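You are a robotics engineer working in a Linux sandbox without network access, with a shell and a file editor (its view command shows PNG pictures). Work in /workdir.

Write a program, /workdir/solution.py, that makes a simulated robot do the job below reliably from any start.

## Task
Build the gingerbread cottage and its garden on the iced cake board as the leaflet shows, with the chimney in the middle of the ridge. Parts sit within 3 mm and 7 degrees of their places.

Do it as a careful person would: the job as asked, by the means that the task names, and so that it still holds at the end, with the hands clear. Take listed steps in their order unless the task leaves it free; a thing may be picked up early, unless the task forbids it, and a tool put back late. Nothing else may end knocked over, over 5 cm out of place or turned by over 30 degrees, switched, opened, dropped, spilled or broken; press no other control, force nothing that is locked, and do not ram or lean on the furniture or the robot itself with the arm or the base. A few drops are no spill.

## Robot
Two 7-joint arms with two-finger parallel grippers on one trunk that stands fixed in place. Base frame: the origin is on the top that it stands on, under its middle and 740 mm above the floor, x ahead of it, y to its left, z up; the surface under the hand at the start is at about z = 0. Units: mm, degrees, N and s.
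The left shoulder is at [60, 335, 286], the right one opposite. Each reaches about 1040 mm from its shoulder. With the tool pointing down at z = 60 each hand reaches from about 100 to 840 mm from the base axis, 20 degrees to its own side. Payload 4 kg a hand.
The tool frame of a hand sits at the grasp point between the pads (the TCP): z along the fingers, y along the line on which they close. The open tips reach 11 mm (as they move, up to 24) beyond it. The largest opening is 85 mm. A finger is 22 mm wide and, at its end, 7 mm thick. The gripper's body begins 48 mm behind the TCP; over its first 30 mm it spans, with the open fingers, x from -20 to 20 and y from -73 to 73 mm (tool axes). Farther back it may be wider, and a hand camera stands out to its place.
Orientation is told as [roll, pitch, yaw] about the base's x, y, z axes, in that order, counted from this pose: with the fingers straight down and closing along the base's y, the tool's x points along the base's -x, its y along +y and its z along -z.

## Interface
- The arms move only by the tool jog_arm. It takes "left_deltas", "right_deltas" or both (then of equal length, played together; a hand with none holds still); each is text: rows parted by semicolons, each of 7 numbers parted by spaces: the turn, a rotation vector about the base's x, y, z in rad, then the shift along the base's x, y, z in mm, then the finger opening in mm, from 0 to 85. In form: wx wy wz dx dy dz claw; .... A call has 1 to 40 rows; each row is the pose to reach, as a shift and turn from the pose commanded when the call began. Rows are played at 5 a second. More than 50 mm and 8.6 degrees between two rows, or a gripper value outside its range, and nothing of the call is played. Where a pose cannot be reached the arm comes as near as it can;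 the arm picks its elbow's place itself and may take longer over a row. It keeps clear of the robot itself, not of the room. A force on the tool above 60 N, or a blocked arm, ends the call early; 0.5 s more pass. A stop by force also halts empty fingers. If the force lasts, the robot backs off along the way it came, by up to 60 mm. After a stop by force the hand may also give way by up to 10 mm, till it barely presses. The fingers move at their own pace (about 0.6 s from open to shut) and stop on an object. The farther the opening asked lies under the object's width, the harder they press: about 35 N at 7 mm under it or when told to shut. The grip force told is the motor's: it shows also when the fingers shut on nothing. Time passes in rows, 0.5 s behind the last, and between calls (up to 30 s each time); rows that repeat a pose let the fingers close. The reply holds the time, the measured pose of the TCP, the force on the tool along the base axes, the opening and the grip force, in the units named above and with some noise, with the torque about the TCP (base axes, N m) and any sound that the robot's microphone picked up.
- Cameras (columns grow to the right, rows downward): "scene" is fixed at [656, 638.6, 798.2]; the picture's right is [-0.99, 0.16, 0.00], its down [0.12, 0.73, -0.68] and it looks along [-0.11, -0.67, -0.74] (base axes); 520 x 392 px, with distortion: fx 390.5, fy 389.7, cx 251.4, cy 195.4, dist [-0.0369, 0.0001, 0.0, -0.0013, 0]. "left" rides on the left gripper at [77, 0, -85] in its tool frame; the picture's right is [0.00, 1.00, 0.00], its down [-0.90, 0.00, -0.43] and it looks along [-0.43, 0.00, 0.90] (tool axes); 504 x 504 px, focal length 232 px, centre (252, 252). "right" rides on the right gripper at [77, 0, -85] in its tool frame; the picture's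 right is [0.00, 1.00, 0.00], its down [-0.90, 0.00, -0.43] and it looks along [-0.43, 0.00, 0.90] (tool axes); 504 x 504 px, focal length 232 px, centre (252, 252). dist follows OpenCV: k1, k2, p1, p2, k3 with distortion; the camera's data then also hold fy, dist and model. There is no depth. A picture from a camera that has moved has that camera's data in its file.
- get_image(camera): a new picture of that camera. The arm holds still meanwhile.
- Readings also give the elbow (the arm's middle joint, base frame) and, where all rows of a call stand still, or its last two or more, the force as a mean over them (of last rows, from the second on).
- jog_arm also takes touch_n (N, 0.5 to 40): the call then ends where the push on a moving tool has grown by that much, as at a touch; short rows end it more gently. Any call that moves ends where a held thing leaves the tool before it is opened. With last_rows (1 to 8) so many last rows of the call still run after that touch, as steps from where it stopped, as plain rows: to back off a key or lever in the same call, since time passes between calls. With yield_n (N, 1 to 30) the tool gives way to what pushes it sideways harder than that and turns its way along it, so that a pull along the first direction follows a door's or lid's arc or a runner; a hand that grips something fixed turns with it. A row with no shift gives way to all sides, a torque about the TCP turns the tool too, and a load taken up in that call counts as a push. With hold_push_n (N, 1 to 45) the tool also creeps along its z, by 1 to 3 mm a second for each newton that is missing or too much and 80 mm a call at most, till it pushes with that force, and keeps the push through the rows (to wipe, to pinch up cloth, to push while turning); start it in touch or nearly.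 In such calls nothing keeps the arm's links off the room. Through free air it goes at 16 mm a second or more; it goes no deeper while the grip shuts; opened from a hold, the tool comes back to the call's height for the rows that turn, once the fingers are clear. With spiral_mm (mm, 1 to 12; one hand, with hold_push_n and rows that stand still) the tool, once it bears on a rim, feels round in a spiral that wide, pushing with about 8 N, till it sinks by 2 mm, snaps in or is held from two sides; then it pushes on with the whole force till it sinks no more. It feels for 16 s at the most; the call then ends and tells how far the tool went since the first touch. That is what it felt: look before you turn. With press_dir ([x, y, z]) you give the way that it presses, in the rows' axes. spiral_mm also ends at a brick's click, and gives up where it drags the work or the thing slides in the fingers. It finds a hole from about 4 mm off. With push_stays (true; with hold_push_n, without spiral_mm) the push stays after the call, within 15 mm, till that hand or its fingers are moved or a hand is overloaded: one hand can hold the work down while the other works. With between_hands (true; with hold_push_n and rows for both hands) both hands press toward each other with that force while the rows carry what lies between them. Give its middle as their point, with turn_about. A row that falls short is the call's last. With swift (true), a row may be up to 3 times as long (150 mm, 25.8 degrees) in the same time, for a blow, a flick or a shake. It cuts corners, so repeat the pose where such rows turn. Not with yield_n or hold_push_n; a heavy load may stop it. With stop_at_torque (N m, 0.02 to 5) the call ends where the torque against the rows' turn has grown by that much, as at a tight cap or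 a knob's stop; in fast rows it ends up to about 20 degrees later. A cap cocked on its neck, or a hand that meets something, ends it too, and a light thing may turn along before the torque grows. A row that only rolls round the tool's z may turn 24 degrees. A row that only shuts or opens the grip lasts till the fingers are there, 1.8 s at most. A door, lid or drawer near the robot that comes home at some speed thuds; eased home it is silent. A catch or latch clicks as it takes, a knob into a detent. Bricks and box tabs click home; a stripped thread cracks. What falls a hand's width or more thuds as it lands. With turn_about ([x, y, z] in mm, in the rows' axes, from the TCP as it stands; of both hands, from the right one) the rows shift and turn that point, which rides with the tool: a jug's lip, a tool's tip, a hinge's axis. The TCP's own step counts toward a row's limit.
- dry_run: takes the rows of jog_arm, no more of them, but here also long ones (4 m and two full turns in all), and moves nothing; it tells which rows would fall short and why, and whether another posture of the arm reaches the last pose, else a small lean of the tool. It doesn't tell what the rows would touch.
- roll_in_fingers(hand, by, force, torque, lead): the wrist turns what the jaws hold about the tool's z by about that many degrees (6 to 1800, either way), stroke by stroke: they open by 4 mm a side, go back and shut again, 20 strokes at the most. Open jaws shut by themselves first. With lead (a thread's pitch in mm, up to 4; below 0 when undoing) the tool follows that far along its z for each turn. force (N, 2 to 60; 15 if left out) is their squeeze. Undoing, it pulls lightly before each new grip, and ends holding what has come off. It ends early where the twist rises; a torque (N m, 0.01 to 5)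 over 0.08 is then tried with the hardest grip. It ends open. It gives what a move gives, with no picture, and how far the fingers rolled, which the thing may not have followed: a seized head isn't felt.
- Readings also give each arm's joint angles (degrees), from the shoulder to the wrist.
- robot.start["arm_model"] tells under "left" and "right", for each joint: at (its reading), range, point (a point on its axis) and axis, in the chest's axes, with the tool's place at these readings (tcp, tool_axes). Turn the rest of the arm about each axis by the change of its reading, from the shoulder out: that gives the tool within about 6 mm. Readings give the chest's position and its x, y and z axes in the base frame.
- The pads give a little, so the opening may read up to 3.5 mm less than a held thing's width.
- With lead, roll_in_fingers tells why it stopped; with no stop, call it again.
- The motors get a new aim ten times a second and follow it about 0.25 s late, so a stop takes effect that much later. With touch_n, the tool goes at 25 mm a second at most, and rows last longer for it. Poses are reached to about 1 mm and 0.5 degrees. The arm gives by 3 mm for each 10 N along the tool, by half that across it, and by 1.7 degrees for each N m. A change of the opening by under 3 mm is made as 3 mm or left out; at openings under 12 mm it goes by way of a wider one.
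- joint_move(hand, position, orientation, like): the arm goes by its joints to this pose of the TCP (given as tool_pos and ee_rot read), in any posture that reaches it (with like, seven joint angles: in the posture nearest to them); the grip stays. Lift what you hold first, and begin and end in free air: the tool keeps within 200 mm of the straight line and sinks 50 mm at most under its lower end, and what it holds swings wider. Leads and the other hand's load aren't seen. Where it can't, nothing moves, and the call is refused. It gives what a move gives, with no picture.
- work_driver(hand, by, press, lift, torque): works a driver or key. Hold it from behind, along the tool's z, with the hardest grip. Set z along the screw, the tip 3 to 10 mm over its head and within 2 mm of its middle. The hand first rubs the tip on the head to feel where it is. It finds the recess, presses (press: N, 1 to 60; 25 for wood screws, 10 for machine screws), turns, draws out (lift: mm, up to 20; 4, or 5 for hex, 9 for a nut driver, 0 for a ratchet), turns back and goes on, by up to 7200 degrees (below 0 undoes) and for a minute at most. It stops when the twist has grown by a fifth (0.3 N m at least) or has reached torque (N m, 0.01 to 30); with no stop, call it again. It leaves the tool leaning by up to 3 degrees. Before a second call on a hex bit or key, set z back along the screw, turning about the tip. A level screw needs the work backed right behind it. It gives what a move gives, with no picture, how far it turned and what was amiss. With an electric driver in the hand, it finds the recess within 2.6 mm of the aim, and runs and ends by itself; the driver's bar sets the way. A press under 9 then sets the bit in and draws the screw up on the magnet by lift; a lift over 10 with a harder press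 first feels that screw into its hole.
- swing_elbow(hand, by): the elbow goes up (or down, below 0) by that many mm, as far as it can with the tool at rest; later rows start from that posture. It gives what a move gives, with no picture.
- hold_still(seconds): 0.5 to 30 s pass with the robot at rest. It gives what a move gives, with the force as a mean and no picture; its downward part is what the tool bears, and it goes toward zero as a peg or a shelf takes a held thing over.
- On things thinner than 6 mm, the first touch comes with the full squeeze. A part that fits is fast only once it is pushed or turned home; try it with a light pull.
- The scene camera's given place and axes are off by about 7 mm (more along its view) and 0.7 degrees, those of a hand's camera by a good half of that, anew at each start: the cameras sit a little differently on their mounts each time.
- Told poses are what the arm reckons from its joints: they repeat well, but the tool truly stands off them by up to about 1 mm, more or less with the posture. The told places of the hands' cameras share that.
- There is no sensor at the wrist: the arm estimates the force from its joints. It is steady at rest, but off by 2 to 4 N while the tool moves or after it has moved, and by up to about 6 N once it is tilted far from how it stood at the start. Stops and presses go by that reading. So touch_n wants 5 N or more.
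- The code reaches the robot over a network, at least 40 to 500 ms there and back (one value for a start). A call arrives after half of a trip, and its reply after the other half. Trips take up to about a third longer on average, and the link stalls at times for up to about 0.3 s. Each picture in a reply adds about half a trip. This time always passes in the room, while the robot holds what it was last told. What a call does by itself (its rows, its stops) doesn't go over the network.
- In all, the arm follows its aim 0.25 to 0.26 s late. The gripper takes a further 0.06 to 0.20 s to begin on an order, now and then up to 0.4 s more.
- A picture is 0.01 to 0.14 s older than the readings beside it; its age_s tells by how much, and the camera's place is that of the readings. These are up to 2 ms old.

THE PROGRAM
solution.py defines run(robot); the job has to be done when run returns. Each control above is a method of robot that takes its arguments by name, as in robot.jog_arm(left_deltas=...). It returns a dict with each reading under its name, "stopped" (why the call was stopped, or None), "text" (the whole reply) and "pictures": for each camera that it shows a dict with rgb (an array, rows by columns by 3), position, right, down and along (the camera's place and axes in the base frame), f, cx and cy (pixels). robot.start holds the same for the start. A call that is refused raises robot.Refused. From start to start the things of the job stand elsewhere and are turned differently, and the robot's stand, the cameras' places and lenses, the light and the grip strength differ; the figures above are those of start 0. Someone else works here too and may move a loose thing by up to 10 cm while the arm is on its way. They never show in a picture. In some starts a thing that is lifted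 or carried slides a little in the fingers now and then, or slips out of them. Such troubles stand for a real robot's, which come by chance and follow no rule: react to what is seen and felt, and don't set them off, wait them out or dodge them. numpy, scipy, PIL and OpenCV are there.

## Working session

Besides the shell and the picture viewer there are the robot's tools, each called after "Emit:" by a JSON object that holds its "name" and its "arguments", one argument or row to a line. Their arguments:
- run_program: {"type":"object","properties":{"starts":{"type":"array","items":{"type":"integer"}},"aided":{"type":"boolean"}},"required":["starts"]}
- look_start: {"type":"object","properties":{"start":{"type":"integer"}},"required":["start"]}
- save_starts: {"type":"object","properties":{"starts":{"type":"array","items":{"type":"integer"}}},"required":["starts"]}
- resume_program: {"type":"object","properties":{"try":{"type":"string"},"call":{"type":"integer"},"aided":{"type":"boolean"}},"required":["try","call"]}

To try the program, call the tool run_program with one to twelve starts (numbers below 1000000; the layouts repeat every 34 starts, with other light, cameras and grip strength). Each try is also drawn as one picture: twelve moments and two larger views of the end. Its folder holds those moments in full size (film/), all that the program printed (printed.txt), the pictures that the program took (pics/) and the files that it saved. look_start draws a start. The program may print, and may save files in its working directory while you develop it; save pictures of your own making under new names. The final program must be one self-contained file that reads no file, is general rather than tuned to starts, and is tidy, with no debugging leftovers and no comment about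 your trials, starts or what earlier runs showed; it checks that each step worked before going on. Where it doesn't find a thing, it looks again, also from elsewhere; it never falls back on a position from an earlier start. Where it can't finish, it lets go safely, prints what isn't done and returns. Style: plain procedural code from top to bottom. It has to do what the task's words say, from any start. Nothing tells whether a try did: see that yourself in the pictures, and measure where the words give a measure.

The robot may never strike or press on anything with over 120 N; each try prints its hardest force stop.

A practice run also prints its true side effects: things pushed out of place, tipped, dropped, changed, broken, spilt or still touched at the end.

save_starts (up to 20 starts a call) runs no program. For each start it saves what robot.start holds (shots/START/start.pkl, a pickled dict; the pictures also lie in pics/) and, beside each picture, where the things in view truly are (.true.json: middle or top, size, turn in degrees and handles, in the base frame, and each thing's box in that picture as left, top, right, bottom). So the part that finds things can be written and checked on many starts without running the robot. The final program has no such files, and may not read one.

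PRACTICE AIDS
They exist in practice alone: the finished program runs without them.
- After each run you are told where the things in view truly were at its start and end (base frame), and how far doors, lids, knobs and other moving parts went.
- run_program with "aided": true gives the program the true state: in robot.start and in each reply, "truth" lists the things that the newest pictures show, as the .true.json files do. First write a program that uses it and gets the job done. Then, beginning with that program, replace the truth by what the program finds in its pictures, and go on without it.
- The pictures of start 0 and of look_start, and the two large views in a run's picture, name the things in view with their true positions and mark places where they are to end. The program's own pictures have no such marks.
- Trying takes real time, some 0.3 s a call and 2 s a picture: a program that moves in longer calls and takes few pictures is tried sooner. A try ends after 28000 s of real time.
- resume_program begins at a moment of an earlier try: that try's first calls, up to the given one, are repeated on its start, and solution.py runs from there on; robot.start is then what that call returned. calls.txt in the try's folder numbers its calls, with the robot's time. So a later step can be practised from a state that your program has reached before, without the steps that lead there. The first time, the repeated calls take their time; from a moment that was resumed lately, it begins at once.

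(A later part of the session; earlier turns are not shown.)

```bash
cd /workdir; cat > lib_truth.py <<'E'
import json,pickle,numpy as np,os
def truth(i):
    T={}
    for c in ['scene','left','right']:
        d=json.load(open(f'shots/{i}/pics/000_{c}.true.json'))
        for t in d['things']:
            T[(t['name'],tuple(t['centre']))]=t
    return list(T.values())
def start(i): return pickle.load(open(f'shots/{i}/start.pkl','rb'))
ALL=[i for i in range(34) if i!=31]
E
python3 -c "
from lib_truth import *
import collections
acc=collections.defaultdict(list)
for i in ALL:
    T=truth(i)
    dg=[t for t in T if 'door gable' in t['name']][0]
    wg=[t for t in T if 'window gable' in t['name']][0]
    a=np.array(dg['centre'][:2]);b=np.array(wg['centre'][:2])
    o=(a+b)/2;v=(b-a)/np.linalg.norm(b-a);u=np.array([v[1],-v[0]])
    ang=np.degrees(np.arctan2(v[1],v[0]))
    out=[]
    for t in T:
        p=np.array(t['centre'][:2])-o
        q=(p@u,p@v)
        n=t['name'].replace('gingerbread ','')
        if n in('chimney','iced cake board'): out.append((n[:4],np.round(q).tolist(),round(t['yaw']-ang),t['centre'][2],t['size']))
        else: acc[(n,round(q[1]/35))].append((*q,t['yaw']-ang,t['centre'][2],*t['size']))
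    print(i,o,round(ang,1),out)
for k,v in acc.items():
    v=np.array(v);print(k,len(v),v.mean(0).round(1),v.std(0).round(1))
"
```

```text
0 [375.5  39. ] 90.8 [('iced', [170.0, -6.0], -184, 20.0, [300.0, 240.0, 22.0]), ('chim', [303.0, 279.0], -166, 29.0, [32.0, 24.0, 40.0])]
1 [375. -63.] 90.9 [('iced', [119.0, -26.0], -89, 20.0, [300.0, 240.0, 22.0]), ('chim', [129.0, 136.0], -247, 29.0, [32.0, 24.0, 40.0])]
2 [381.5 -64. ] 90.6 [('iced', [126.0, -0.0], 0, 20.0, [300.0, 240.0, 22.0]), ('chim', [282.0, 375.0], 54, 29.0, [32.0, 24.0, 40.0])]
3 [328.5 -31. ] 88.7 [('iced', [126.0, -0.0], 0, 20.0, [300.0, 240.0, 22.0]), ('chim', [227.0, 375.0], -38, 29.0, [32.0, 24.0, 40.0])]
4 [383.5 137. ] 89.9 [('iced', [125.0, 0.0], 0, 20.0, [300.0, 240.0, 22.0]), ('chim', [262.0, 406.0], -27, 29.0, [32.0, 24.0, 40.0])]
5 [375.  -5.] 90.0 [('iced', [174.0, 2.0], -260, 20.0, [300.0, 240.0, 22.0]), ('chim', [287.0, 398.0], -7, 29.0, [32.0, 24.0, 40.0])]
6 [380.  49.] 88.8 [('iced', [125.0, 1.0], 0, 20.0, [300.0, 240.0, 22.0]), ('chim', [279.0, 324.0], 24, 29.0, [32.0, 24.0, 40.0])]
7 [371.  35.] 90.0 [('iced', [125.0, 0.0], 0, 20.0, [300.0, 240.0, 22.0]), ('chim', [333.0, 49.0], -50, 16.0, [32.0, 24.0, 40.0])]
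8 [370. 112.] 43.5 [('iced', [125.0, -0.0], 0, 20.0, [300.0, 240.0, 22.0]), ('chim', [-76.0, 248.0], 95, 16.0, [32.0, 24.0, 40.0])]
9 [369. -56.] 89.8 [('iced', [125.0, 1.0], 0, 20.0, [300.0, 240.0, 22.0]), ('chim', [-73.0, 277.0], -80, 16.0, [32.0, 24.0, 40.0])]
10 [382.  38.] 89.8 [('iced', [125.0, -0.0], 0, 20.0, [300.0, 240.0, 22.0]), ('chim', [294.0, 54.0], -212, 29.0, [32.0, 24.0, 40.0])]
11 [392.5   0. ] 89.2 [('iced', [126.0, -0.0], 0, 20.0, [300.0, 240.0, 22.0]), ('chim', [293.0, 210.0], -205, 29.0, [32.0, 24.0, 40.0])]
12 [377.  17.] 91.2 [('iced', [125.0, -1.0], 0, 20.0, [300.0, 240.0, 22.0]), ('chim', [279.0, 131.0], 39, 29.0, [32.0, 24.0, 40.0])]
13 [329.5 -11. ] 91.8 [('iced', [126.0, -1.0], 0, 20.0, [300.0, 240.0, 22.0]), ('chim', [334.0, 323.0], 47, 16.0, [32.0, 24.0, 40.0])]
14 [391.5  34. ] 90.8 [('iced', [125.0, 0.0], 0, 20.0, [300.0, 240.0, 22.0]), ('chim', [291.0, 398.0], -262, 29.0, [32.0, 24.0, 40.0])]
15 [379.5 102.5] 91.8 [('iced', [169.0, 16.0], -263, 20.0, [300.0, 240.0, 22.0]), ('chim', [336.0, 229.0], -231, 16.0, [32.0, 24.0, 40.0])]
16 [381. -14.] 90.0 [('iced', [127.0, -10.0], -80, 20.0, [300.0, 240.0, 22.0]), ('chim', [305.0, 468.0], -188, 16.0, [32.0, 24.0, 40.0])]
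17 [372. 109.] 90.7 [('iced', [125.0, 0.0], 0, 20.0, [300.0, 240.0, 22.0]), ('chim', [334.0, 176.0], -239, 16.0, [32.0, 24.0, 40.0])]
18 [394. -42.] 90.7 [('iced', [154.0, 12.0], -93, 20.0, [300.0, 240.0, 22.0]), ('chim', [291.0, 375.0], -213, 29.0, [32.0, 24.0, 40.0])]
19 [375. -55.] 90.0 [('iced', [125.0, 0.0], 0, 20.0, [300.0, 240.0, 22.0]), ('chim', [296.0, 352.0], -212, 29.0, [32.0, 24.0, 40.0])]
20 [375.  45.] 90.0 [('iced', [125.0, 0.0], 0, 20.0, [300.0, 240.0, 22.0]), ('chim', [332.0, 357.0], 44, 16.0, [32.0, 24.0, 40.0])]
21 [376. -80.] 89.1 [('iced', [125.0, 0.0], 0, 20.0, [300.0, 240.0, 22.0]), ('chim', [287.0, 406.0], -118, 29.0, [32.0, 24.0, 40.0])]
22 [382.  -5.] 89.3 [('iced', [144.0, -9.0], -254, 20.0, [300.0, 240.0, 22.0]), ('chim', [232.0, 395.0], -134, 29.0, [32.0, 24.0, 40.0])]
23 [379.  23.] 88.8 [('iced', [125.0, 1.0], 0, 20.0, [300.0, 240.0, 22.0]), ('chim', [264.0, 404.0], -91, 29.0, [32.0, 24.0, 40.0])]
24 [384. -49.] 88.8 [('iced', [125.0, -0.0], 0, 20.0, [300.0, 240.0, 22.0]), ('chim', [221.0, 450.0], 29, 16.0, [32.0, 24.0, 40.0])]
25 [367.5 -67. ] 89.9 [('iced', [124.0, 0.0], 0, 20.0, [300.0, 240.0, 22.0]), ('chim', [281.0, 64.0], -141, 29.0, [32.0, 24.0, 40.0])]
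26 [385.  30.] 88.6 [('iced', [125.0, 0.0], 0, 20.0, [300.0, 240.0, 22.0]), ('chim', [296.0, 134.0], -144, 29.0, [32.0, 24.0, 40.0])]
27 [381.  16.] 90.5 [('iced', [125.0, -1.0], 0, 20.0, [300.0, 240.0, 22.0]), ('chim', [287.0, 39.0], -98, 29.0, [32.0, 24.0, 40.0])]
28 [378. -54.] 90.0 [('iced', [160.0, 10.0], -261, 20.0, [300.0, 240.0, 22.0]), ('chim', [302.0, 448.0], -10, 16.0, [32.0, 24.0, 40.0])]
29 [356.  108.5] 45.7 [('iced', [186.0, 8.0], -95, 20.0, [300.0, 240.0, 22.0]), ('chim', [224.0, 178.0], 0, 29.0, [32.0, 24.0, 40.0])]
30 [368. -57.] 90.0 [('iced', [125.0, 0.0], 0, 20.0, [300.0, 240.0, 22.0]), ('chim', [340.0, 212.0], -89, 15.0, [32.0, 24.0, 40.0])]
32 [385.5 -75. ] 91.3 [('iced', [125.0, 0.0], 0, 20.0, [300.0, 240.0, 22.0]), ('chim', [232.0, 381.0], 51, 29.0, [32.0, 24.0, 40.0])]
33 [327.  32.] 89.3 [('iced', [125.0, 1.0], 0, 20.0, [300.0, 240.0, 22.0]), ('chim', [297.0, 178.0], 65, 29.0, [32.0, 24.0, 40.0])]
('side wall', -7) 33 [ 1.30e+02 -2.45e+02  1.00e-01  3.80e+01  1.20e+02  7.00e+00  5.80e+01] [0.1 0.4 0.2 0.  0.  0.  0. ]
('side wall', 7) 33 [1.30e+02 2.45e+02 1.00e-01 3.80e+01 1.20e+02 7.00e+00 5.80e+01] [0.  0.4 0.2 0.  0.  0.  0. ]
('door gable', -7) 33 [-0.00e+00 -2.45e+02  1.00e-01  6.60e+01  1.32e+02  7.00e+00  1.14e+02] [0.  0.1 0.2 0.  0.  0.  0. ]
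('window gable', 7) 33 [0.00e+00 2.45e+02 1.00e-01 6.60e+01 1.32e+02 7.00e+00 1.14e+02] [0.  0.1 0.2 0.  0.  0.  0. ]
('roof slab', -7) 33 [ 6.500e+01 -2.451e+02  1.000e-01  5.300e+01  1.240e+02  7.000e+00
  8.800e+01] [0.1 0.3 0.2 0.  0.  0.  0. ]
('roof slab', 7) 33 [6.500e+01 2.449e+02 1.000e-01 5.300e+01 1.240e+02 7.000e+00 8.800e+01] [0.  0.3 0.2 0.  0.  0.  0. ]
('lower tree half', 6) 33 [1.951e+02 2.150e+02 1.000e-01 4.200e+01 5.800e+01 7.000e+00 6.600e+01] [0.4 0.4 0.2 0.  0.  0.  0. ]
('upper tree half', 9) 33 [1.950e+02 3.099e+02 1.000e-01 5.200e+01 5.800e+01 7.000e+00 8.600e+01] [0.3 0.4 0.2 0.  0.  0.  0. ]
('tall sunflower', -10) 33 [ 1.951e+02 -3.450e+02  1.000e-01  5.600e+01  3.600e+01  7.000e+00
  9.300e+01] [0.4 0.4 0.2 0.  0.  0.  0. ]
('short sunflower', -8) 33 [ 1.95e+02 -2.75e+02  1.00e-01  4.10e+01  3.60e+01  7.00e+00  6.40e+01] [0.4 0.4 0.2 0.  0.  0.  0. ]
('short sunflower', -6) 33 [ 1.951e+02 -2.050e+02  1.000e-01  4.100e+01  3.600e+01  7.000e+00
  6.400e+01] [0.3 0.4 0.2 0.  0.  0.  0. ]
('cat', -9) 33 [ 2.6e+02 -3.2e+02  1.0e-01  3.6e+01  3.4e+01  7.0e+00  5.3e+01] [0.4 0.3 0.2 0.  0.  0.  0. ]
('fence', -6) 33 [ 2.601e+02 -2.250e+02  1.000e-01  2.500e+01  8.000e+01  7.000e+00
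  3.200e+01] [0.4 0.3 0.2 0.  0.  0.  0. ]
('fence', 6) 33 [2.601e+02 2.249e+02 1.000e-01 2.500e+01 8.000e+01 7.000e+00 3.200e+01] [0.3 0.4 0.2 0.  0.  0.  0. ]
```

```bash
cd /workdir; python3 -c "
from lib_truth import *
import cv2
ims=[]
for i in [8,29,15,16,18,22,28,30,13]:
    s=start(i)
    ims.append(cv2.resize(s['pictures']['scene']['rgb'],(520,392)))
m=np.vstack([np.hstack(ims[r*3:r*3+3]) for r in range(3)])
cv2.imwrite('tmp/m.png',m[...,::-1])
for i in ALL:
    s=start(i);p=s['pictures']
    print(i,p['scene']['position'],p['scene']['rgb'].shape,p['scene']['f'],p['left']['rgb'].shape,p['left']['f'],p['right']['f'],s['left_tool_pos'],s['right_tool_pos'],s['left_ee_rot'],s['right_ee_rot'])
"
```

```text
0 [656.  638.6 798.2] (392, 520, 3) 390.5 (504, 504, 3) 231.9 231.9 [437.7, 140.7, 321.3] [414.9, -198.9, 357.3] [0.0, 0.0, 0.0] [0.0, -0.1, -0.1]
1 [1106.7 -893.1  964.8] (392, 520, 3) 519.9 (504, 504, 3) 231.9 231.9 [543.4, 14.9, 290.0] [462.7, -358.7, 308.0] [0.0, 0.0, 0.0] [0.0, -0.1, 0.1]
2 [795.4 543.2 861.4] (392, 520, 3) 374.7 (504, 504, 3) 231.9 231.9 [535.7, 93.7, 283.0] [417.7, -347.4, 277.0] [0.0, 0.0, 0.0] [0.0, 0.1, 0.0]
3 [897.  361.1 911.1] (392, 520, 3) 391.7 (504, 504, 3) 231.9 231.9 [449.7, 94.5, 274.4] [382.0, -256.3, 352.6] [0.0, 0.0, 0.0] [0.2, 0.0, 0.0]
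4 [1049.  -865.1  818.8] (392, 520, 3) 519.9 (504, 504, 3) 231.9 231.9 [473.1, 266.9, 264.9] [446.9, -107.4, 283.0] [0.0, 0.0, -0.1] [0.0, 0.0, 0.0]
5 [  817.9 -1035.1   844.7] (392, 520, 3) 519.9 (504, 504, 3) 231.9 231.9 [440.6, 130.2, 322.0] [461.4, -286.6, 274.9] [0.1, 0.1, 0.0] [0.1, -0.1, 0.0]
6 [761.1 645.4 808.4] (392, 520, 3) 384.1 (504, 504, 3) 231.9 231.9 [424.7, 177.3, 312.9] [434.5, -150.0, 265.3] [0.1, 0.0, 0.1] [-0.2, 0.0, 0.1]
7 [ 798.1 1020.3  845.1] (392, 520, 3) 519.9 (504, 504, 3) 231.9 231.9 [365.2, 93.5, 354.5] [484.0, -246.7, 252.3] [0.0, -0.1, 0.1] [0.0, -0.1, 0.0]
8 [1504.4  366.9  773.3] (392, 520, 3) 519.9 (504, 504, 3) 231.9 231.9 [430.0, 161.8, 317.0] [499.1, -336.0, 243.9] [0.0, 0.0, 0.0] [0.0, 0.0, 0.0]
9 [1246.7  767.8  832.8] (392, 520, 3) 519.9 (504, 504, 3) 231.9 231.9 [541.2, 47.5, 291.8] [430.4, -332.3, 299.9] [0.0, 0.0, 0.0] [0.0, -0.1, -0.1]
10 [1028.  1010.4  785. ] (392, 520, 3) 519.9 (504, 504, 3) 231.9 231.9 [442.3, 125.3, 301.1] [474.5, -264.8, 277.6] [0.1, 0.0, -0.1] [0.0, 0.0, -0.1]
11 [791.8 442.5 908.4] (392, 520, 3) 401.5 (504, 504, 3) 231.9 231.9 [440.8, 128.2, 251.6] [404.6, -219.2, 351.4] [0.0, 0.1, -0.1] [-0.1, -0.1, 0.0]
12 [ 963.9 -567.6  732.3] (392, 520, 3) 476.5 (504, 504, 3) 231.9 231.9 [445.2, 113.8, 287.0] [453.2, -299.0, 334.4] [-0.1, 0.0, -0.1] [0.0, -0.1, 0.0]
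13 [ 945.3 -614.6  700.6] (392, 520, 3) 502.2 (504, 504, 3) 231.9 231.9 [435.1, 149.5, 280.5] [476.5, -329.7, 287.9] [0.0, 0.0, -0.1] [-0.1, -0.1, -0.1]
14 [1307.   627.4 1087.2] (392, 520, 3) 519.9 (504, 504, 3) 231.9 231.9 [432.0, 157.2, 257.4] [478.3, -257.5, 297.6] [0.0, 0.0, -0.1] [0.0, 0.0, 0.0]
15 [1067.9  656.4  930.8] (392, 520, 3) 354.9 (504, 504, 3) 231.9 231.9 [370.2, 676.8, 298.9] [446.1, -111.3, 264.4] [0.0, 0.0, 0.0] [0.0, 0.0, 0.0]
16 [ 940.5  800.3 1164.1] (392, 520, 3) 465.5 (504, 504, 3) 231.9 231.9 [432.4, 157.0, 320.3] [481.1, -252.1, 269.9] [0.0, 0.1, 0.1] [-0.1, 0.0, 0.1]
17 [ 774.4 -537.5  737.5] (392, 520, 3) 477.7 (504, 504, 3) 231.9 231.9 [418.3, 191.6, 283.6] [363.1, -99.0, 353.2] [0.0, -0.1, 0.0] [0.0, 0.0, 0.0]
18 [808.1 551.1 873.9] (392, 520, 3) 371.0 (504, 504, 3) 231.9 231.9 [433.8, 152.4, 260.5] [472.4, -269.1, 310.4] [0.0, 0.0, 0.0] [0.0, -0.1, 0.0]
19 [ 866.2 -534.5  888.2] (392, 520, 3) 394.8 (504, 504, 3) 231.9 231.9 [539.0, 67.8, 355.7] [377.8, -262.0, 332.9] [0.0, 0.0, 0.0] [0.0, 0.0, 0.0]
20 [1007.6  440.8  892.5] (392, 520, 3) 374.0 (504, 504, 3) 231.9 231.9 [429.4, 164.6, 265.3] [490.1, -236.4, 261.2] [0.0, 0.1, 0.0] [0.0, -0.1, -0.1]
21 [759.  485.3 879.1] (392, 520, 3) 348.2 (504, 504, 3) 231.9 231.9 [368.2, 79.2, 344.0] [513.7, -393.8, 319.6] [0.0, 0.0, 0.1] [-0.1, -0.1, 0.0]
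22 [1349.  -622.6  931.6] (392, 520, 3) 519.9 (504, 504, 3) 231.9 231.9 [433.3, 153.6, 296.2] [420.2, -189.0, 358.5] [0.1, 0.1, 0.0] [0.1, -0.2, -0.1]
23 [ 672.2 -740.2  647.1] (392, 520, 3) 462.3 (504, 504, 3) 231.9 231.9 [429.4, 164.7, 251.8] [421.7, -184.3, 314.5] [0.0, 0.0, 0.0] [0.1, 0.0, 0.0]
24 [1066.2 -358.   866.5] (392, 520, 3) 421.7 (504, 504, 3) 231.9 231.9 [437.2, 143.2, 267.1] [375.0, -266.2, 317.6] [-0.1, 0.0, 0.1] [0.0, 0.0, 0.1]
25 [ 946.5 -674.2  736.9] (392, 520, 3) 477.5 (504, 504, 3) 231.9 231.9 [541.6, 46.8, 315.7] [514.5, -382.8, 294.4] [0.0, 0.0, 0.0] [-0.1, -0.1, 0.1]
26 [1194.   785.6  942.3] (392, 520, 3) 519.9 (504, 504, 3) 231.9 231.9 [443.9, 121.0, 339.7] [417.5, -192.6, 335.1] [0.0, 0.0, 0.0] [0.1, -0.1, 0.0]
27 [ 793.3 -703.3  682.9] (392, 520, 3) 492.2 (504, 504, 3) 231.9 231.9 [451.5, 84.3, 266.5] [404.4, -219.3, 351.6] [0.1, 0.1, 0.0] [0.0, -0.1, -0.1]
28 [ 939.4  924.6 1002.5] (392, 520, 3) 503.3 (504, 504, 3) 231.9 231.9 [455.2, 65.0, 269.5] [450.2, -304.7, 335.8] [0.0, 0.0, -0.1] [0.0, 0.0, -0.1]
29 [1036.5   95.7  870.3] (392, 520, 3) 427.0 (504, 504, 3) 231.9 231.9 [367.6, 80.5, 353.1] [471.5, -270.9, 291.6] [0.0, 0.0, 0.0] [0.0, -0.1, -0.1]
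30 [1079.3  474.1 1163.9] (392, 520, 3) 519.9 (504, 504, 3) 231.9 231.9 [445.6, 112.5, 249.3] [466.5, -278.4, 312.5] [0.0, 0.0, 0.0] [0.1, -0.1, 0.1]
32 [ 786.7 -610.3  866.3] (392, 520, 3) 445.6 (504, 504, 3) 231.9 231.9 [537.3, 78.1, 287.1] [371.3, -270.9, 322.7] [0.0, 0.1, -0.1] [0.1, 0.0, 0.0]
33 [1007.9 -587.8  609.5] (392, 520, 3) 519.9 (504, 504, 3) 231.9 231.9 [446.7, 108.1, 282.2] [476.8, -260.3, 316.4] [0.0, 0.0, 0.0] [0.0, -0.1, 0.0]
```

View /workdir/tmp/m.png

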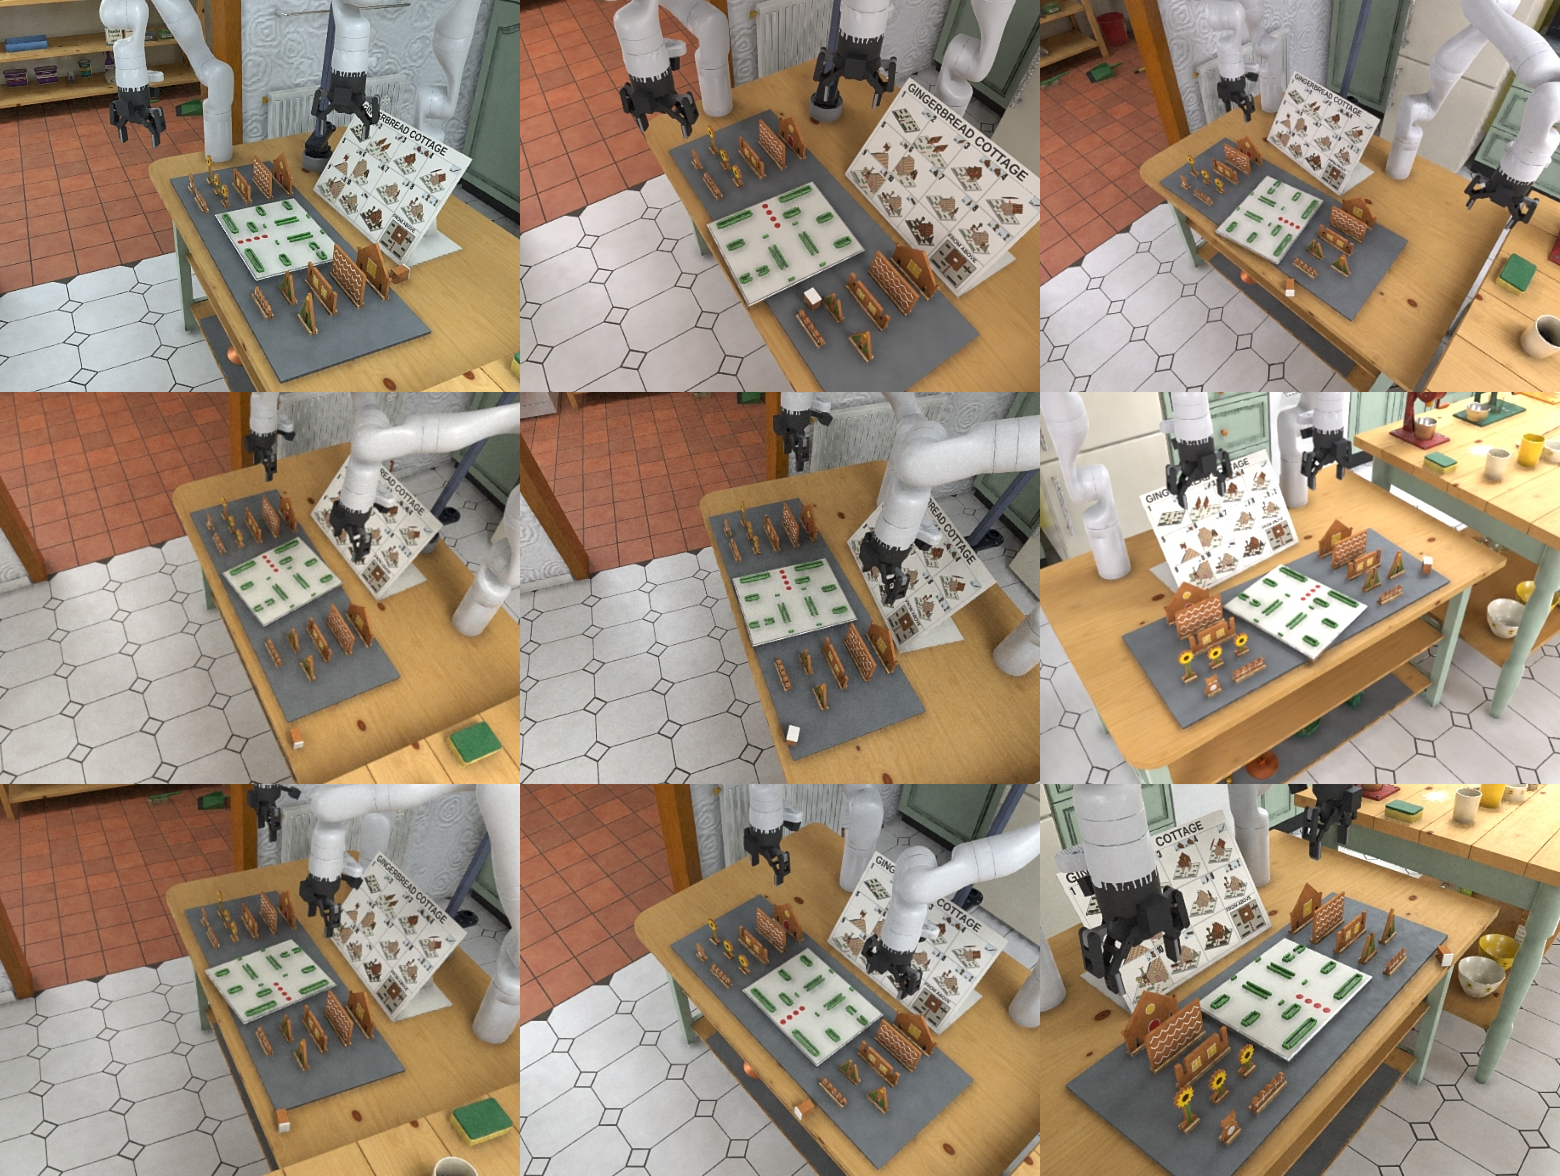

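```bash
cd /workdir; cat > camlib.py <<'E'
import numpy as np, cv2, json
def ray(cam,u,v):
    K=np.array([[cam['f'],0,cam['cx']],[0,cam.get('fy',cam['f']),cam['cy']],[0,0,1.]])
    p=cv2.undistortPoints(np.array([[[u,v]]],float),K,np.array(cam.get('dist',np.zeros(5)),float))[0,0]
    d=np.array(cam['right'])*p[0]+np.array(cam['down'])*p[1]+np.array(cam['along'])
    return np.array(cam['position'],float),d
def onz(cam,u,v,z):
    o,d=ray(cam,u,v);return o+d*(z-o[2])/d[2]
def tri(obs):
    A=np.zeros((3,3));b=np.zeros(3)
    for cam,u,v in obs:
        o,d=ray(cam,u,v);d=d/np.linalg.norm(d);M=np.eye(3)-np.outer(d,d);A+=M;b+=M@o
    return np.linalg.solve(A,b)
E
python3 -c "
from lib_truth import *
from camlib import *
s=start(0);P=s['pictures']
print(onz(P['scene'],1180/3,812/3,0),onz(P['scene'],965/3,465/3,0))
print(tri([(P['scene'],1180/3,812/3),(P['left'],307,60)]))
print(tri([(P['scene'],965/3,465/3),(P['left'],20,103),(P['right'],249,124)]))
o,d=ray(P['scene'],1483/3,540/3); print(o+d*(190-o[1])/d[1])
for i in ALL:
    for t in truth(i):
        if t['tilt']!=0: print(i,t)
print([ (i,t['foot_top_z']) for i in ALL for t in truth(i) if 'chim' in t['name']])
"
```

```text
[246.70259856 208.61682378   0.        ] [ 3.01391401e+02 -2.16297421e+02  1.13686838e-13]
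[257.58891732 215.21038796  13.40358162]
[ 309.61468598 -201.51519221    9.44631595]
[102.90023388 190.         264.57346732]
7 {'name': 'gingerbread chimney', 'centre': [704.0, 84.0, 16.0], 'size': [32.0, 24.0, 40.0], 'yaw': 40.0, 'tilt': 88, 'foot_top_z': [-1.0, 32.0], 'box': [420, 305, 452, 336]}
8 {'name': 'gingerbread chimney', 'centre': [498.0, 338.0, 16.0], 'size': [32.0, 24.0, 40.0], 'yaw': 139.0, 'tilt': 88, 'foot_top_z': [-1.0, 32.0]}
9 {'name': 'gingerbread chimney', 'centre': [297.0, 221.0, 16.0], 'size': [32.0, 24.0, 40.0], 'yaw': 10.0, 'tilt': 88, 'foot_top_z': [-1.0, 32.0]}
13 {'name': 'gingerbread chimney', 'centre': [653.0, 322.0, 16.0], 'size': [32.0, 24.0, 40.0], 'yaw': 139.0, 'tilt': 88, 'foot_top_z': [-1.0, 32.0]}
15 {'name': 'gingerbread chimney', 'centre': [708.0, 342.0, 16.0], 'size': [32.0, 24.0, 40.0], 'yaw': -139.0, 'tilt': 88, 'foot_top_z': [-1.0, 32.0], 'box': [466, 318, 498, 347]}
16 {'name': 'gingerbread chimney', 'centre': [686.0, 454.0, 16.0], 'size': [32.0, 24.0, 40.0], 'yaw': -98.0, 'tilt': 88, 'foot_top_z': [-1.0, 32.0]}
17 {'name': 'gingerbread chimney', 'centre': [704.0, 289.0, 16.0], 'size': [32.0, 24.0, 40.0], 'yaw': -148.0, 'tilt': 88, 'foot_top_z': [-1.0, 32.0], 'box': [402, 323, 423, 346]}
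20 {'name': 'gingerbread chimney', 'centre': [707.0, 402.0, 16.0], 'size': [32.0, 24.0, 40.0], 'yaw': 134.0, 'tilt': 88, 'foot_top_z': [-1.0, 32.0]}
24 {'name': 'gingerbread chimney', 'centre': [614.0, 396.0, 16.0], 'size': [32.0, 24.0, 40.0], 'yaw': 118.0, 'tilt': 88, 'foot_top_z': [-1.0, 32.0]}
28 {'name': 'gingerbread chimney', 'centre': [680.0, 394.0, 16.0], 'size': [32.0, 24.0, 40.0], 'yaw': 80.0, 'tilt': 88, 'foot_top_z': [-1.0, 32.0]}
30 {'name': 'gingerbread chimney', 'centre': [708.0, 155.0, 15.0], 'size': [32.0, 24.0, 40.0], 'yaw': 1.0, 'tilt': 90, 'foot_top_z': [-1.0, 31.0], 'box': [443, 300, 473, 325]}
[(0, [9.0, 49.0]), (1, [9.0, 49.0]), (2, [9.0, 49.0]), (3, [9.0, 49.0]), (4, [9.0, 49.0]), (5, [9.0, 49.0]), (6, [9.0, 49.0]), (7, [-1.0, 32.0]), (8, [-1.0, 32.0]), (9, [-1.0, 32.0]), (10, [9.0, 49.0]), (11, [9.0, 49.0]), (12, [9.0, 49.0]), (13, [-1.0, 32.0]), (14, [9.0, 49.0]), (15, [-1.0, 32.0]), (16, [-1.0, 32.0]), (17, [-1.0, 32.0]), (18, [9.0, 49.0]), (19, [9.0, 49.0]), (20, [-1.0, 32.0]), (21, [9.0, 49.0]), (22, [9.0, 49.0]), (23, [9.0, 49.0]), (24, [-1.0, 32.0]), (25, [9.0, 49.0]), (26, [9.0, 49.0]), (27, [9.0, 49.0]), (28, [-1.0, 32.0]), (29, [9.0, 49.0]), (30, [-1.0, 31.0]), (32, [9.0, 49.0]), (33, [9.0, 49.0])]
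```

```bash
cd /workdir; cat > head.py <<'E'
import numpy as np, cv2, pickle
from scipy.spatial.transform import Rotation as Rot
R0=np.diag([-1.,1.,-1.])
S={}
def rz(a): return Rot.from_euler('z',a,degrees=True).as_matrix()
def ry(a): return Rot.from_euler('y',a,degrees=True).as_matrix()
def rx(a): return Rot.from_euler('x',a,degrees=True).as_matrix()
def pose(h):
    r=S['r'];return np.array(r[h+'_tool_pos'],float),Rot.from_euler('xyz',r[h+'_ee_rot'],degrees=True).as_matrix()@R0
def go(robot,h,way,g=None,step=40,astep=8,**kw):
    p0,Q0=pose(h);p,Q=p0,Q0;rows=[]
    if g is not None:S[h+'g']=g
    g=S.get(h+'g',85)
    for (p1,Q1) in way:
        p1=np.array(p1,float);w=Rot.from_matrix(Q1@Q.T).as_rotvec()
        n=int(max(1,np.ceil(np.linalg.norm(p1-p)/step),np.ceil(np.degrees(np.linalg.norm(w))/astep)))
        for k in range(1,n+1):rows.append((p+(p1-p)*k/n,Rot.from_rotvec(w*k/n).as_matrix()@Q))
        p,Q=p1,Q1
    while rows:
        part,rows=rows[:20],rows[20:]
        txt=';'.join(' '.join('%.5f'%v for v in [*Rot.from_matrix(Q@Q0.T).as_rotvec(),*(p-p0),g]) for p,Q in part)
        S['r']=robot.jog_arm(**{h+'_deltas':txt},**kw)
        if S['r']['stopped']: print('STOP',S['r']['stopped']);break
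        p0,Q0=part[-1]
    return S['r']
SHOTS=[]
def snap(robot,c,tag=''):
    r=robot.get_image(camera=c)
    SHOTS.append(dict(tag=tag,cam=c,pic=r['pictures'][c],r={k:v for k,v in r.items() if k!='pictures'},st={k:v for k,v in S['r'].items() if k!='pictures'}))
    pickle.dump(SHOTS,open('shots.pkl','wb'))
    return r['pictures'][c]
E
cat head.py > solution.py; cat >> solution.py <<'E'
def run(robot):
    S['r']=robot.start
    p,Q=pose('right');go(robot,'right',[([400,-420,380],Q)])
    p,Q=pose('left')
    go(robot,'left',[([480,140,350],rz(90)@R0),([480,100,350],rz(179)@R0)])
    print(S['r']['text']);print(S['r'].keys(),S['r']['pictures'].keys())
    a=np.array([310,-201,9.]);b=np.array([258,215,13.]);c=np.array([103,190,265.])
    u=(b-a)/np.linalg.norm(b-a);v=c-b;v-=u*(u@v);v/=np.linalg.norm(v);n=np.cross(u,v)
    if n[0]<0:n=-n
    Q=rz(187)@ry(-30)@R0
    print(Q,n)
    for (s,t,d) in [(210,150,300),(105,215,165),(210,215,165),(315,215,165),(365,215,165),(365,130,165),(265,130,165),(160,130,165),(55,130,165),(55,215,165),(55,70,175),(160,70,175),(265,70,175),(365,70,175)]:
        al=Q@np.array([-.43,0,.9])
        cam=a+u*s+v*t-al*d
        tcp=cam-Q@np.array([77,0,-85.])
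        print(tcp,(tcp-a)@n)
        go(robot,'left',[(tcp,Q)],g=85)
        print(pose('left')[0],S['r']['left_joint angles'])
        snap(robot,'left')
    r=robot.get_image(camera='scene');print(r['text'],r.keys())
E
```

```text
(no output)
```

Emit:
{"name": "run_program", "arguments": {
  "starts": [0],
  "aided": true
}}

```text
start 0: the program ran to its end; ended at 37 s after 32 calls; force stops 0; side effects: none; picture: runs/004_start0/film.png
truly, at the start (base frame, mm): iced cake board middle [546.0, 35.0, 20.0], turned -93.0 degrees; gingerbread side wall middle [509.0, -204.0, 38.0], turned 91.0 degrees; gingerbread side wall middle [502.0, 286.0, 38.0], turned 91.0 degrees; gingerbread door gable middle [379.0, -206.0, 66.0], turned 91.0 degrees; gingerbread window gable middle [372.0, 284.0, 66.0], turned 91.0 degrees; gingerbread roof slab middle [444.0, -205.0, 53.0], turned 91.0 degrees; gingerbread roof slab middle [437.0, 285.0, 53.0], turned 91.0 degrees; gingerbread lower tree half middle [568.0, 257.0, 42.0], turned 91.0 degrees; gingerbread upper tree half middle [566.0, 352.0, 52.0], turned 91.0 degrees; gingerbread tall sunflower middle [576.0, -303.0, 56.0], turned 91.0 degrees; gingerbread short sunflower middle [575.0, -233.0, 41.0], turned 91.0 degrees; gingerbread short sunflower middle [574.0, -163.0, 41.0], turned 91.0 degrees; gingerbread cat middle [640.0, -277.0, 36.0], turned 91.0 degrees; gingerbread fence middle [639.0, -182.0, 25.0], turned 91.0 degrees; gingerbread fence middle [633.0, 268.0, 25.0], turned 91.0 degrees; gingerbread chimney middle [674.0, 322.0, 29.0], turned -75.0 degrees
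truly, at the end (base frame, mm): iced cake board middle [546.0, 35.0, 20.0], turned -93.0 degrees; gingerbread side wall middle [509.0, -204.0, 38.0], turned 91.0 degrees; gingerbread side wall middle [502.0, 286.0, 38.0], turned 91.0 degrees; gingerbread door gable middle [379.0, -206.0, 66.0], turned 91.0 degrees; gingerbread window gable middle [372.0, 284.0, 66.0], turned 91.0 degrees; gingerbread roof slab middle [444.0, -205.0, 53.0], turned 91.0 degrees; gingerbread roof slab middle [437.0, 285.0, 53.0], turned 91.0 degrees; gingerbread lower tree half middle [568.0, 257.0, 42.0], turned 91.0 degrees; gingerbread upper tree half middle [566.0, 352.0, 52.0], turned 91.0 degrees; gingerbread tall sunflower middle [576.0, -303.0, 56.0], turned 91.0 degrees; gingerbread short sunflower middle [575.0, -233.0, 41.0], turned 91.0 degrees; gingerbread short sunflower middle [574.0, -163.0, 41.0], turned 91.0 degrees; gingerbread cat middle [640.0, -277.0, 36.0], turned 91.0 degrees; gingerbread fence middle [639.0, -182.0, 25.0], turned 91.0 degrees; gingerbread fence middle [633.0, 268.0, 25.0], turned 91.0 degrees; gingerbread chimney middle [674.0, 322.0, 29.0], turned -75.0 degrees
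8]
chest axes: [[1.0, 0.0, 0.0], [0.0, 1.0, 0.0], [0.0, 0.0, 1.0]]
dict_keys(['stopped', 'text', 't', 'left_tool_pos', 'left_ee_rot', 'left_force', 'left_wrist_torque', 'left_finger_gap', 'left_grasp_force', 'left_joint angles', 'left_elbow', 'right_tool_pos', 'right_ee_rot', 'right_force', 'right_wrist_torque', 'right_finger_gap', 'right_grasp_force', 'right_joint angles', 'right_elbow', "left joints allow a turn about the tool's z of", 'chest position', 'chest axes', 'truth', 'pictures']) dict_keys([])
[[ 0.85957018  0.12186934 -0.49627308]
 [ 0.10554195 -0.99254615 -0.06093467]
 [-0.5         0.         -0.8660254 ]] [0.84300862 0.10029466 0.52846707]
[341.95124401  13.09173837 272.55327453] 187.6866606916882
[342.2  13.5 273.5] [29.5, 33.4, -8.4, 74.8, -15.7, 94.0, -42.6]
[ 210.75771716 -109.40620112  250.5329267 ] 53.16646836181829
[ 210.7 -109.5  249.9] [46.8, 33.6, -12.2, 79.5, -20.4, 81.4, -59.1]
[197.73466278  -5.22176608 251.53470011] 53.16646836181831
[197.8  -4.6 252.1] [38.2, 22.3, -12.0, 98.0, -21.1, 77.7, -49.4]
[184.7116084   98.96266896 252.53647352] 53.16646836181836
[184.9  98.9 252.2] [29.3, 12.8, -9.7, 111.4, -19.1, 78.4, -38.2]
[178.51015393 148.57430469 253.01350848] 53.166468361818325
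[178.8 148.4 253.1] [24.3, 8.4, -7.2, 116.8, -17.4, 79.5, -31.9]
[222.99961617 154.82930012 180.85699261] 53.16646836181838
[223.2 154.9 180.3] [21.9, 20.4, -5.4, 117.7, -15.5, 68.6, -25.3]
[235.4025251   55.60602866 179.90292269] 53.1664683618184
[235.   56.2 180.2] [31.3, 26.9, -8.7, 106.6, -18.9, 69.4, -36.3]
[248.42557948 -48.57840638 178.90114928] 53.16646836181837
[248.5 -49.2 178.9] [40.4, 35.5, -9.6, 90.5, -19.7, 72.8, -47.2]
[ 261.44863386 -152.76284142  177.89937587] 53.16646836181831
[ 261.8 -152.8  178. ] [47.8, 46.0, -9.3, 69.7, -19.7, 80.0, -56.0]
[ 216.95917163 -159.01783685  250.05589174] 53.166468361818346
[ 216.6 -159.7  249.1] [51.1, 39.4, -10.3, 68.8, -21.0, 84.9, -62.5]
[ 301.0155696  -147.34530811  132.6095933 ] 63.13092705291986
[ 300.7 -147.5  134.7] [45.0, 51.6, -8.7, 66.8, -18.8, 79.0, -51.8]
[287.99251522 -43.16087307 133.61136671] 63.13092705291988
[287.5 -43.  133.2] [37.0, 41.9, -9.2, 88.2, -18.6, 70.4, -42.7]
[274.96946084  61.02356197 134.61314013] 63.130927052919816
[275.3  61.8 134.5] [28.4, 34.4, -8.3, 103.5, -16.6, 66.1, -33.2]
[262.56655191 160.24683344 135.56721004] 63.13092705291981
[263.1 159.6 134.7] [18.5, 28.9, -6.1, 114.8, -13.5, 63.3, -22.4]
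taken dict_keys(['stopped', 'text', 'taken', 'truth', 'pictures'])
```

```bash
cd /workdir; ls runs/004_start0 runs/004_start0/pics; head -c 1500 runs/004_start0/printed.txt; python3 -c "
import pickle,cv2,numpy as np
S=pickle.load(open('runs/004_start0/shots.pkl','rb'))
cv2.imwrite('tmp/a.png',cv2.resize(S[0]['pic']['rgb'],None,fx=2.5,fy=2.5,interpolation=cv2.INTER_CUBIC)[...,::-1])
print(S[0]['r'])
" | cut -c1-1500
```

```text
runs/004_start0:
calls.txt
film
film.png
pics
printed.txt
shots.pkl
solution.py

runs/004_start0/pics:
000_left.json
000_left.png
000_right.json
000_right.png
000_scene.json
000_scene.png
006_left.json
006_left.png
009_left.json
009_left.png
011_left.json
011_left.png
013_left.json
013_left.png
015_left.json
015_left.png
018_left.json
018_left.png
020_left.json
020_left.png
023_left.json
023_left.png
025_left.json
025_left.png
027_left.json
027_left.png
030_left.json
030_left.png
032_left.json
032_left.png
034_left.json
034_left.png
037_left.json
037_left.png
038_scene.json
038_scene.png
t: 8.9
left_tool_pos: [479.8, 99.6, 349.5]
left_ee_rot: [0.0, -0.2, 179.1]
left_force: [0.3, 0.5, -0.4]
left_wrist_torque: [0.02, -0.06, 0.04]
left_finger_gap: 85.1
left_grasp_force: 0.0
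left_joint angles: [25.8, 23.3, -4.4, 69.2, 1.7, 87.6, -29.1]
left_elbow: [211.7, 263.1, 672.0]
right_tool_pos: [400.3, -419.2, 379.6]
right_ee_rot: [0.0, -0.1, -0.1]
right_force: [0.3, -0.3, -1.8]
right_wrist_torque: [-0.1, 0.01, -0.15]
right_finger_gap: 85.1
right_grasp_force: 0.0
right_joint angles: [-72.7, 18.0, -78.0, 86.3, 17.6, 89.8, 175.1]
right_elbow: [87.0, -452.1, 687.9]
left joints allow a turn about the tool's z of: [250.0, -160.0]
chest position: [0.1, -0.0, 285.8]
chest axes: [[1.0, 0.0, 0.0], [0.0, 1.0, 0.0], [0.0, 0.0, 1.0]]
dict_keys(['stopped', 'text', 't', 'left_tool_pos', 'left_ee_rot', 'left_force', 'left_wrist_torque', 'left_finger_gap', 'left_grasp_force', 'left_joint angles', 'left_elbow', 'right_tool_pos', 'right_ee_rot', 'right_force', 'right_wrist_torque', 'right_finger_gap', 'right_grasp_force', 'right_joint angles', 'right_elbow', "left joints allow a turn about the tool's z of", 'chest position', 'chest axes', 'truth', 'pictures']) dict_keys([])
[[ 0.85957018  0.12186934 -0.49627308]
 [ 0.10554195 -0.99254615 -0.06093467]
 [-0.5         0.         -0.8660254 ]] [0.84300862 0.10029466 0.52846707]
[341.95124401  13.09173837 272.55327453] 187.6866606916882
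[342.2  13.5 273.5] [29.5, 33.4, -8.4, 74.8, -15.7, 94.0, -42.6]
[ 210.75771716 -109.40620112  250.5329267 ] 5{'stopped': None, 'text': 'taken', 'taken': '', 'truth': [{'name': 'iced cake board', 'centre': [546.0, 35.0, 20.0], 'size': [300.0, 240.0, 22.0], 'yaw': -93.0, 'tilt': 0, 'foot_top_z': [9.0, 31.0]}, {'name': 'gingerbread side wall', 'centre': [509.0, -204.0, 38.0], 'size': [120.0, 7.0, 58.0], 'yaw': 91.0, 'tilt': 0, 'foot_top_z': [9.0, 67.0]}, {'name': 'gingerbread side wall', 'centre': [502.0, 286.0, 38.0], 'size': [120.0, 7.0, 58.0], 'yaw': 91.0, 'tilt': 0, 'foot_top_z': [9.0, 67.0]}, {'name': 'gingerbread door gable', 'centre': [379.0, -206.0, 66.0], 'size': [132.0, 7.0, 114.0], 'yaw': 91.0, 'tilt': 0, 'foot_top_z': [9.0, 123.0]}, {'name': 'gingerbread window gable', 'centre': [372.0, 284.0, 66.0], 'size': [132.0, 7.0, 114.0], 'yaw': 91.0, 'tilt': 0, 'foot_top_z': [9.0, 123.0]}, {'name': 'gingerbread roof slab', 'centre': [444.0, -205.0, 53.0], 'size': [124.0, 7.0, 88.0], 'yaw': 91.0, 'tilt': 0, 'foot_top_z': [9.0, 97.0]}, {'name': 'gingerbread roof slab', 'centre': [437.0, 285.0, 53.0], 'size': [124.0, 7.0, 88.0], 'yaw': 91.0, 'tilt': 0, 'foot_top_z': [9.0, 97.0]}, {'name': 'gingerbread lower tree half', 'centre': [568.0, 257.0, 42.0], 'size': [58.0, 7.0, 66.0], 'yaw': 91.0, 'tilt': 0, 'foot_top_z': [9.0, 75.0]}, {'name': 'gingerbread upper tree half', 'centre': [566.0, 352.0, 52.0], 'size': [58.0, 7.0, 86.0], 'yaw': 91.0, 'tilt': 0, 'foot_top_z': [9.0, 95.0]}, {'name': 'gingerbread tall sunflower', 'centre': [576.0, -303.0, 56.0], 'size': [36.0, 7.0, 93.0], 'yaw': 91.0,
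```

View /workdir/tmp/a.png

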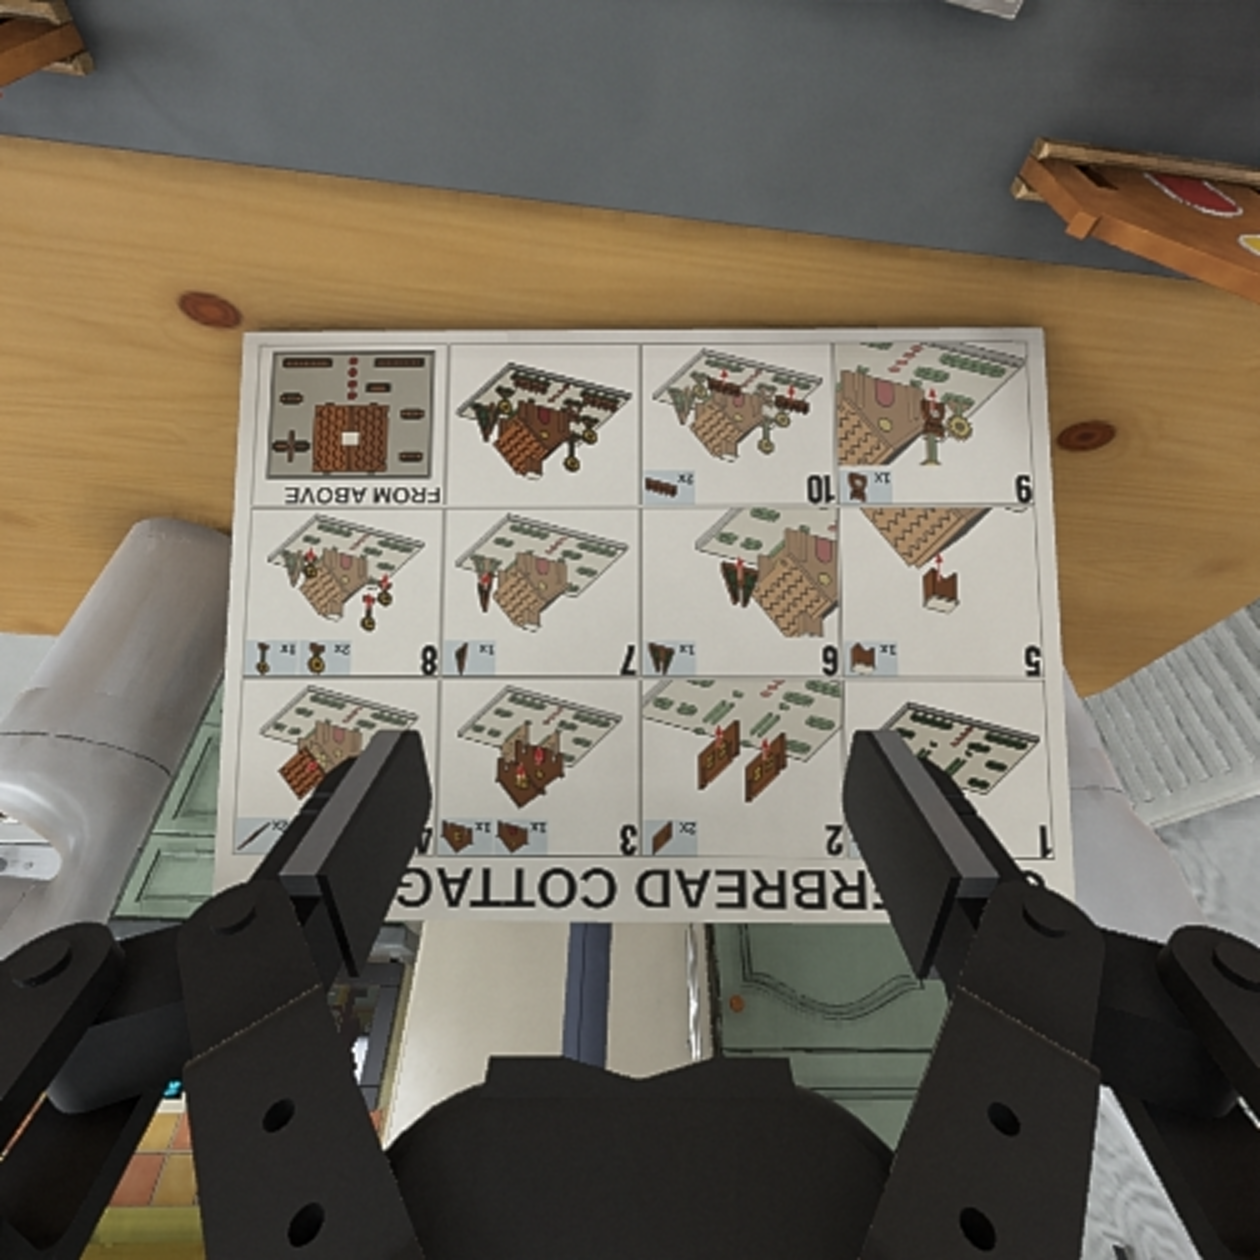

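```bash
cd /workdir; cat > tmp/leaf.py <<'E'
import sys;sys.path.insert(0,'.')
import pickle,cv2,numpy as np
from camlib import *
S=pickle.load(open('runs/004_start0/shots.pkl','rb'))
a=np.array([310,-201,9.]);b=np.array([258,215,13.]);c=np.array([103,190,265.])
u=(b-a)/np.linalg.norm(b-a);v=c-b;v-=u*(u@v);v/=np.linalg.norm(v)
def rect(p,s0,s1,t0,t1,k):
    ss,tt=np.meshgrid(np.arange(s0,s1,1/k),np.arange(t1,t0,-1/k))
    P=a+ss[...,None]*u+tt[...,None]*v-p['position']
    z=P@p['along'];x=P@p['right']/z*p['f']+p['cx'];y=P@p['down']/z*p['f']+p['cy']
    return cv2.remap(p['rgb'],x.astype('f4'),y.astype('f4'),cv2.INTER_LANCZOS4)
k=5
rows=[]
for t0,t1,idx in [(145,260,[9,1,3,4]),(70,185,[8,7,6,5]),(-10,105,[10,11,12,13])]:
    ims=[rect(S[i]['pic'],s0,s0+125,t0,t1,k) for i,s0 in zip(idx,[-5,95,200,300])]
    rows.append(ims)
for r,ims in enumerate(rows):
    cv2.imwrite(f'tmp/l{r}.png',np.vstack([np.hstack(ims[:2]),np.hstack(ims[2:])])[...,::-1])
E
python3 tmp/leaf.py
```

```text
(no output)
```

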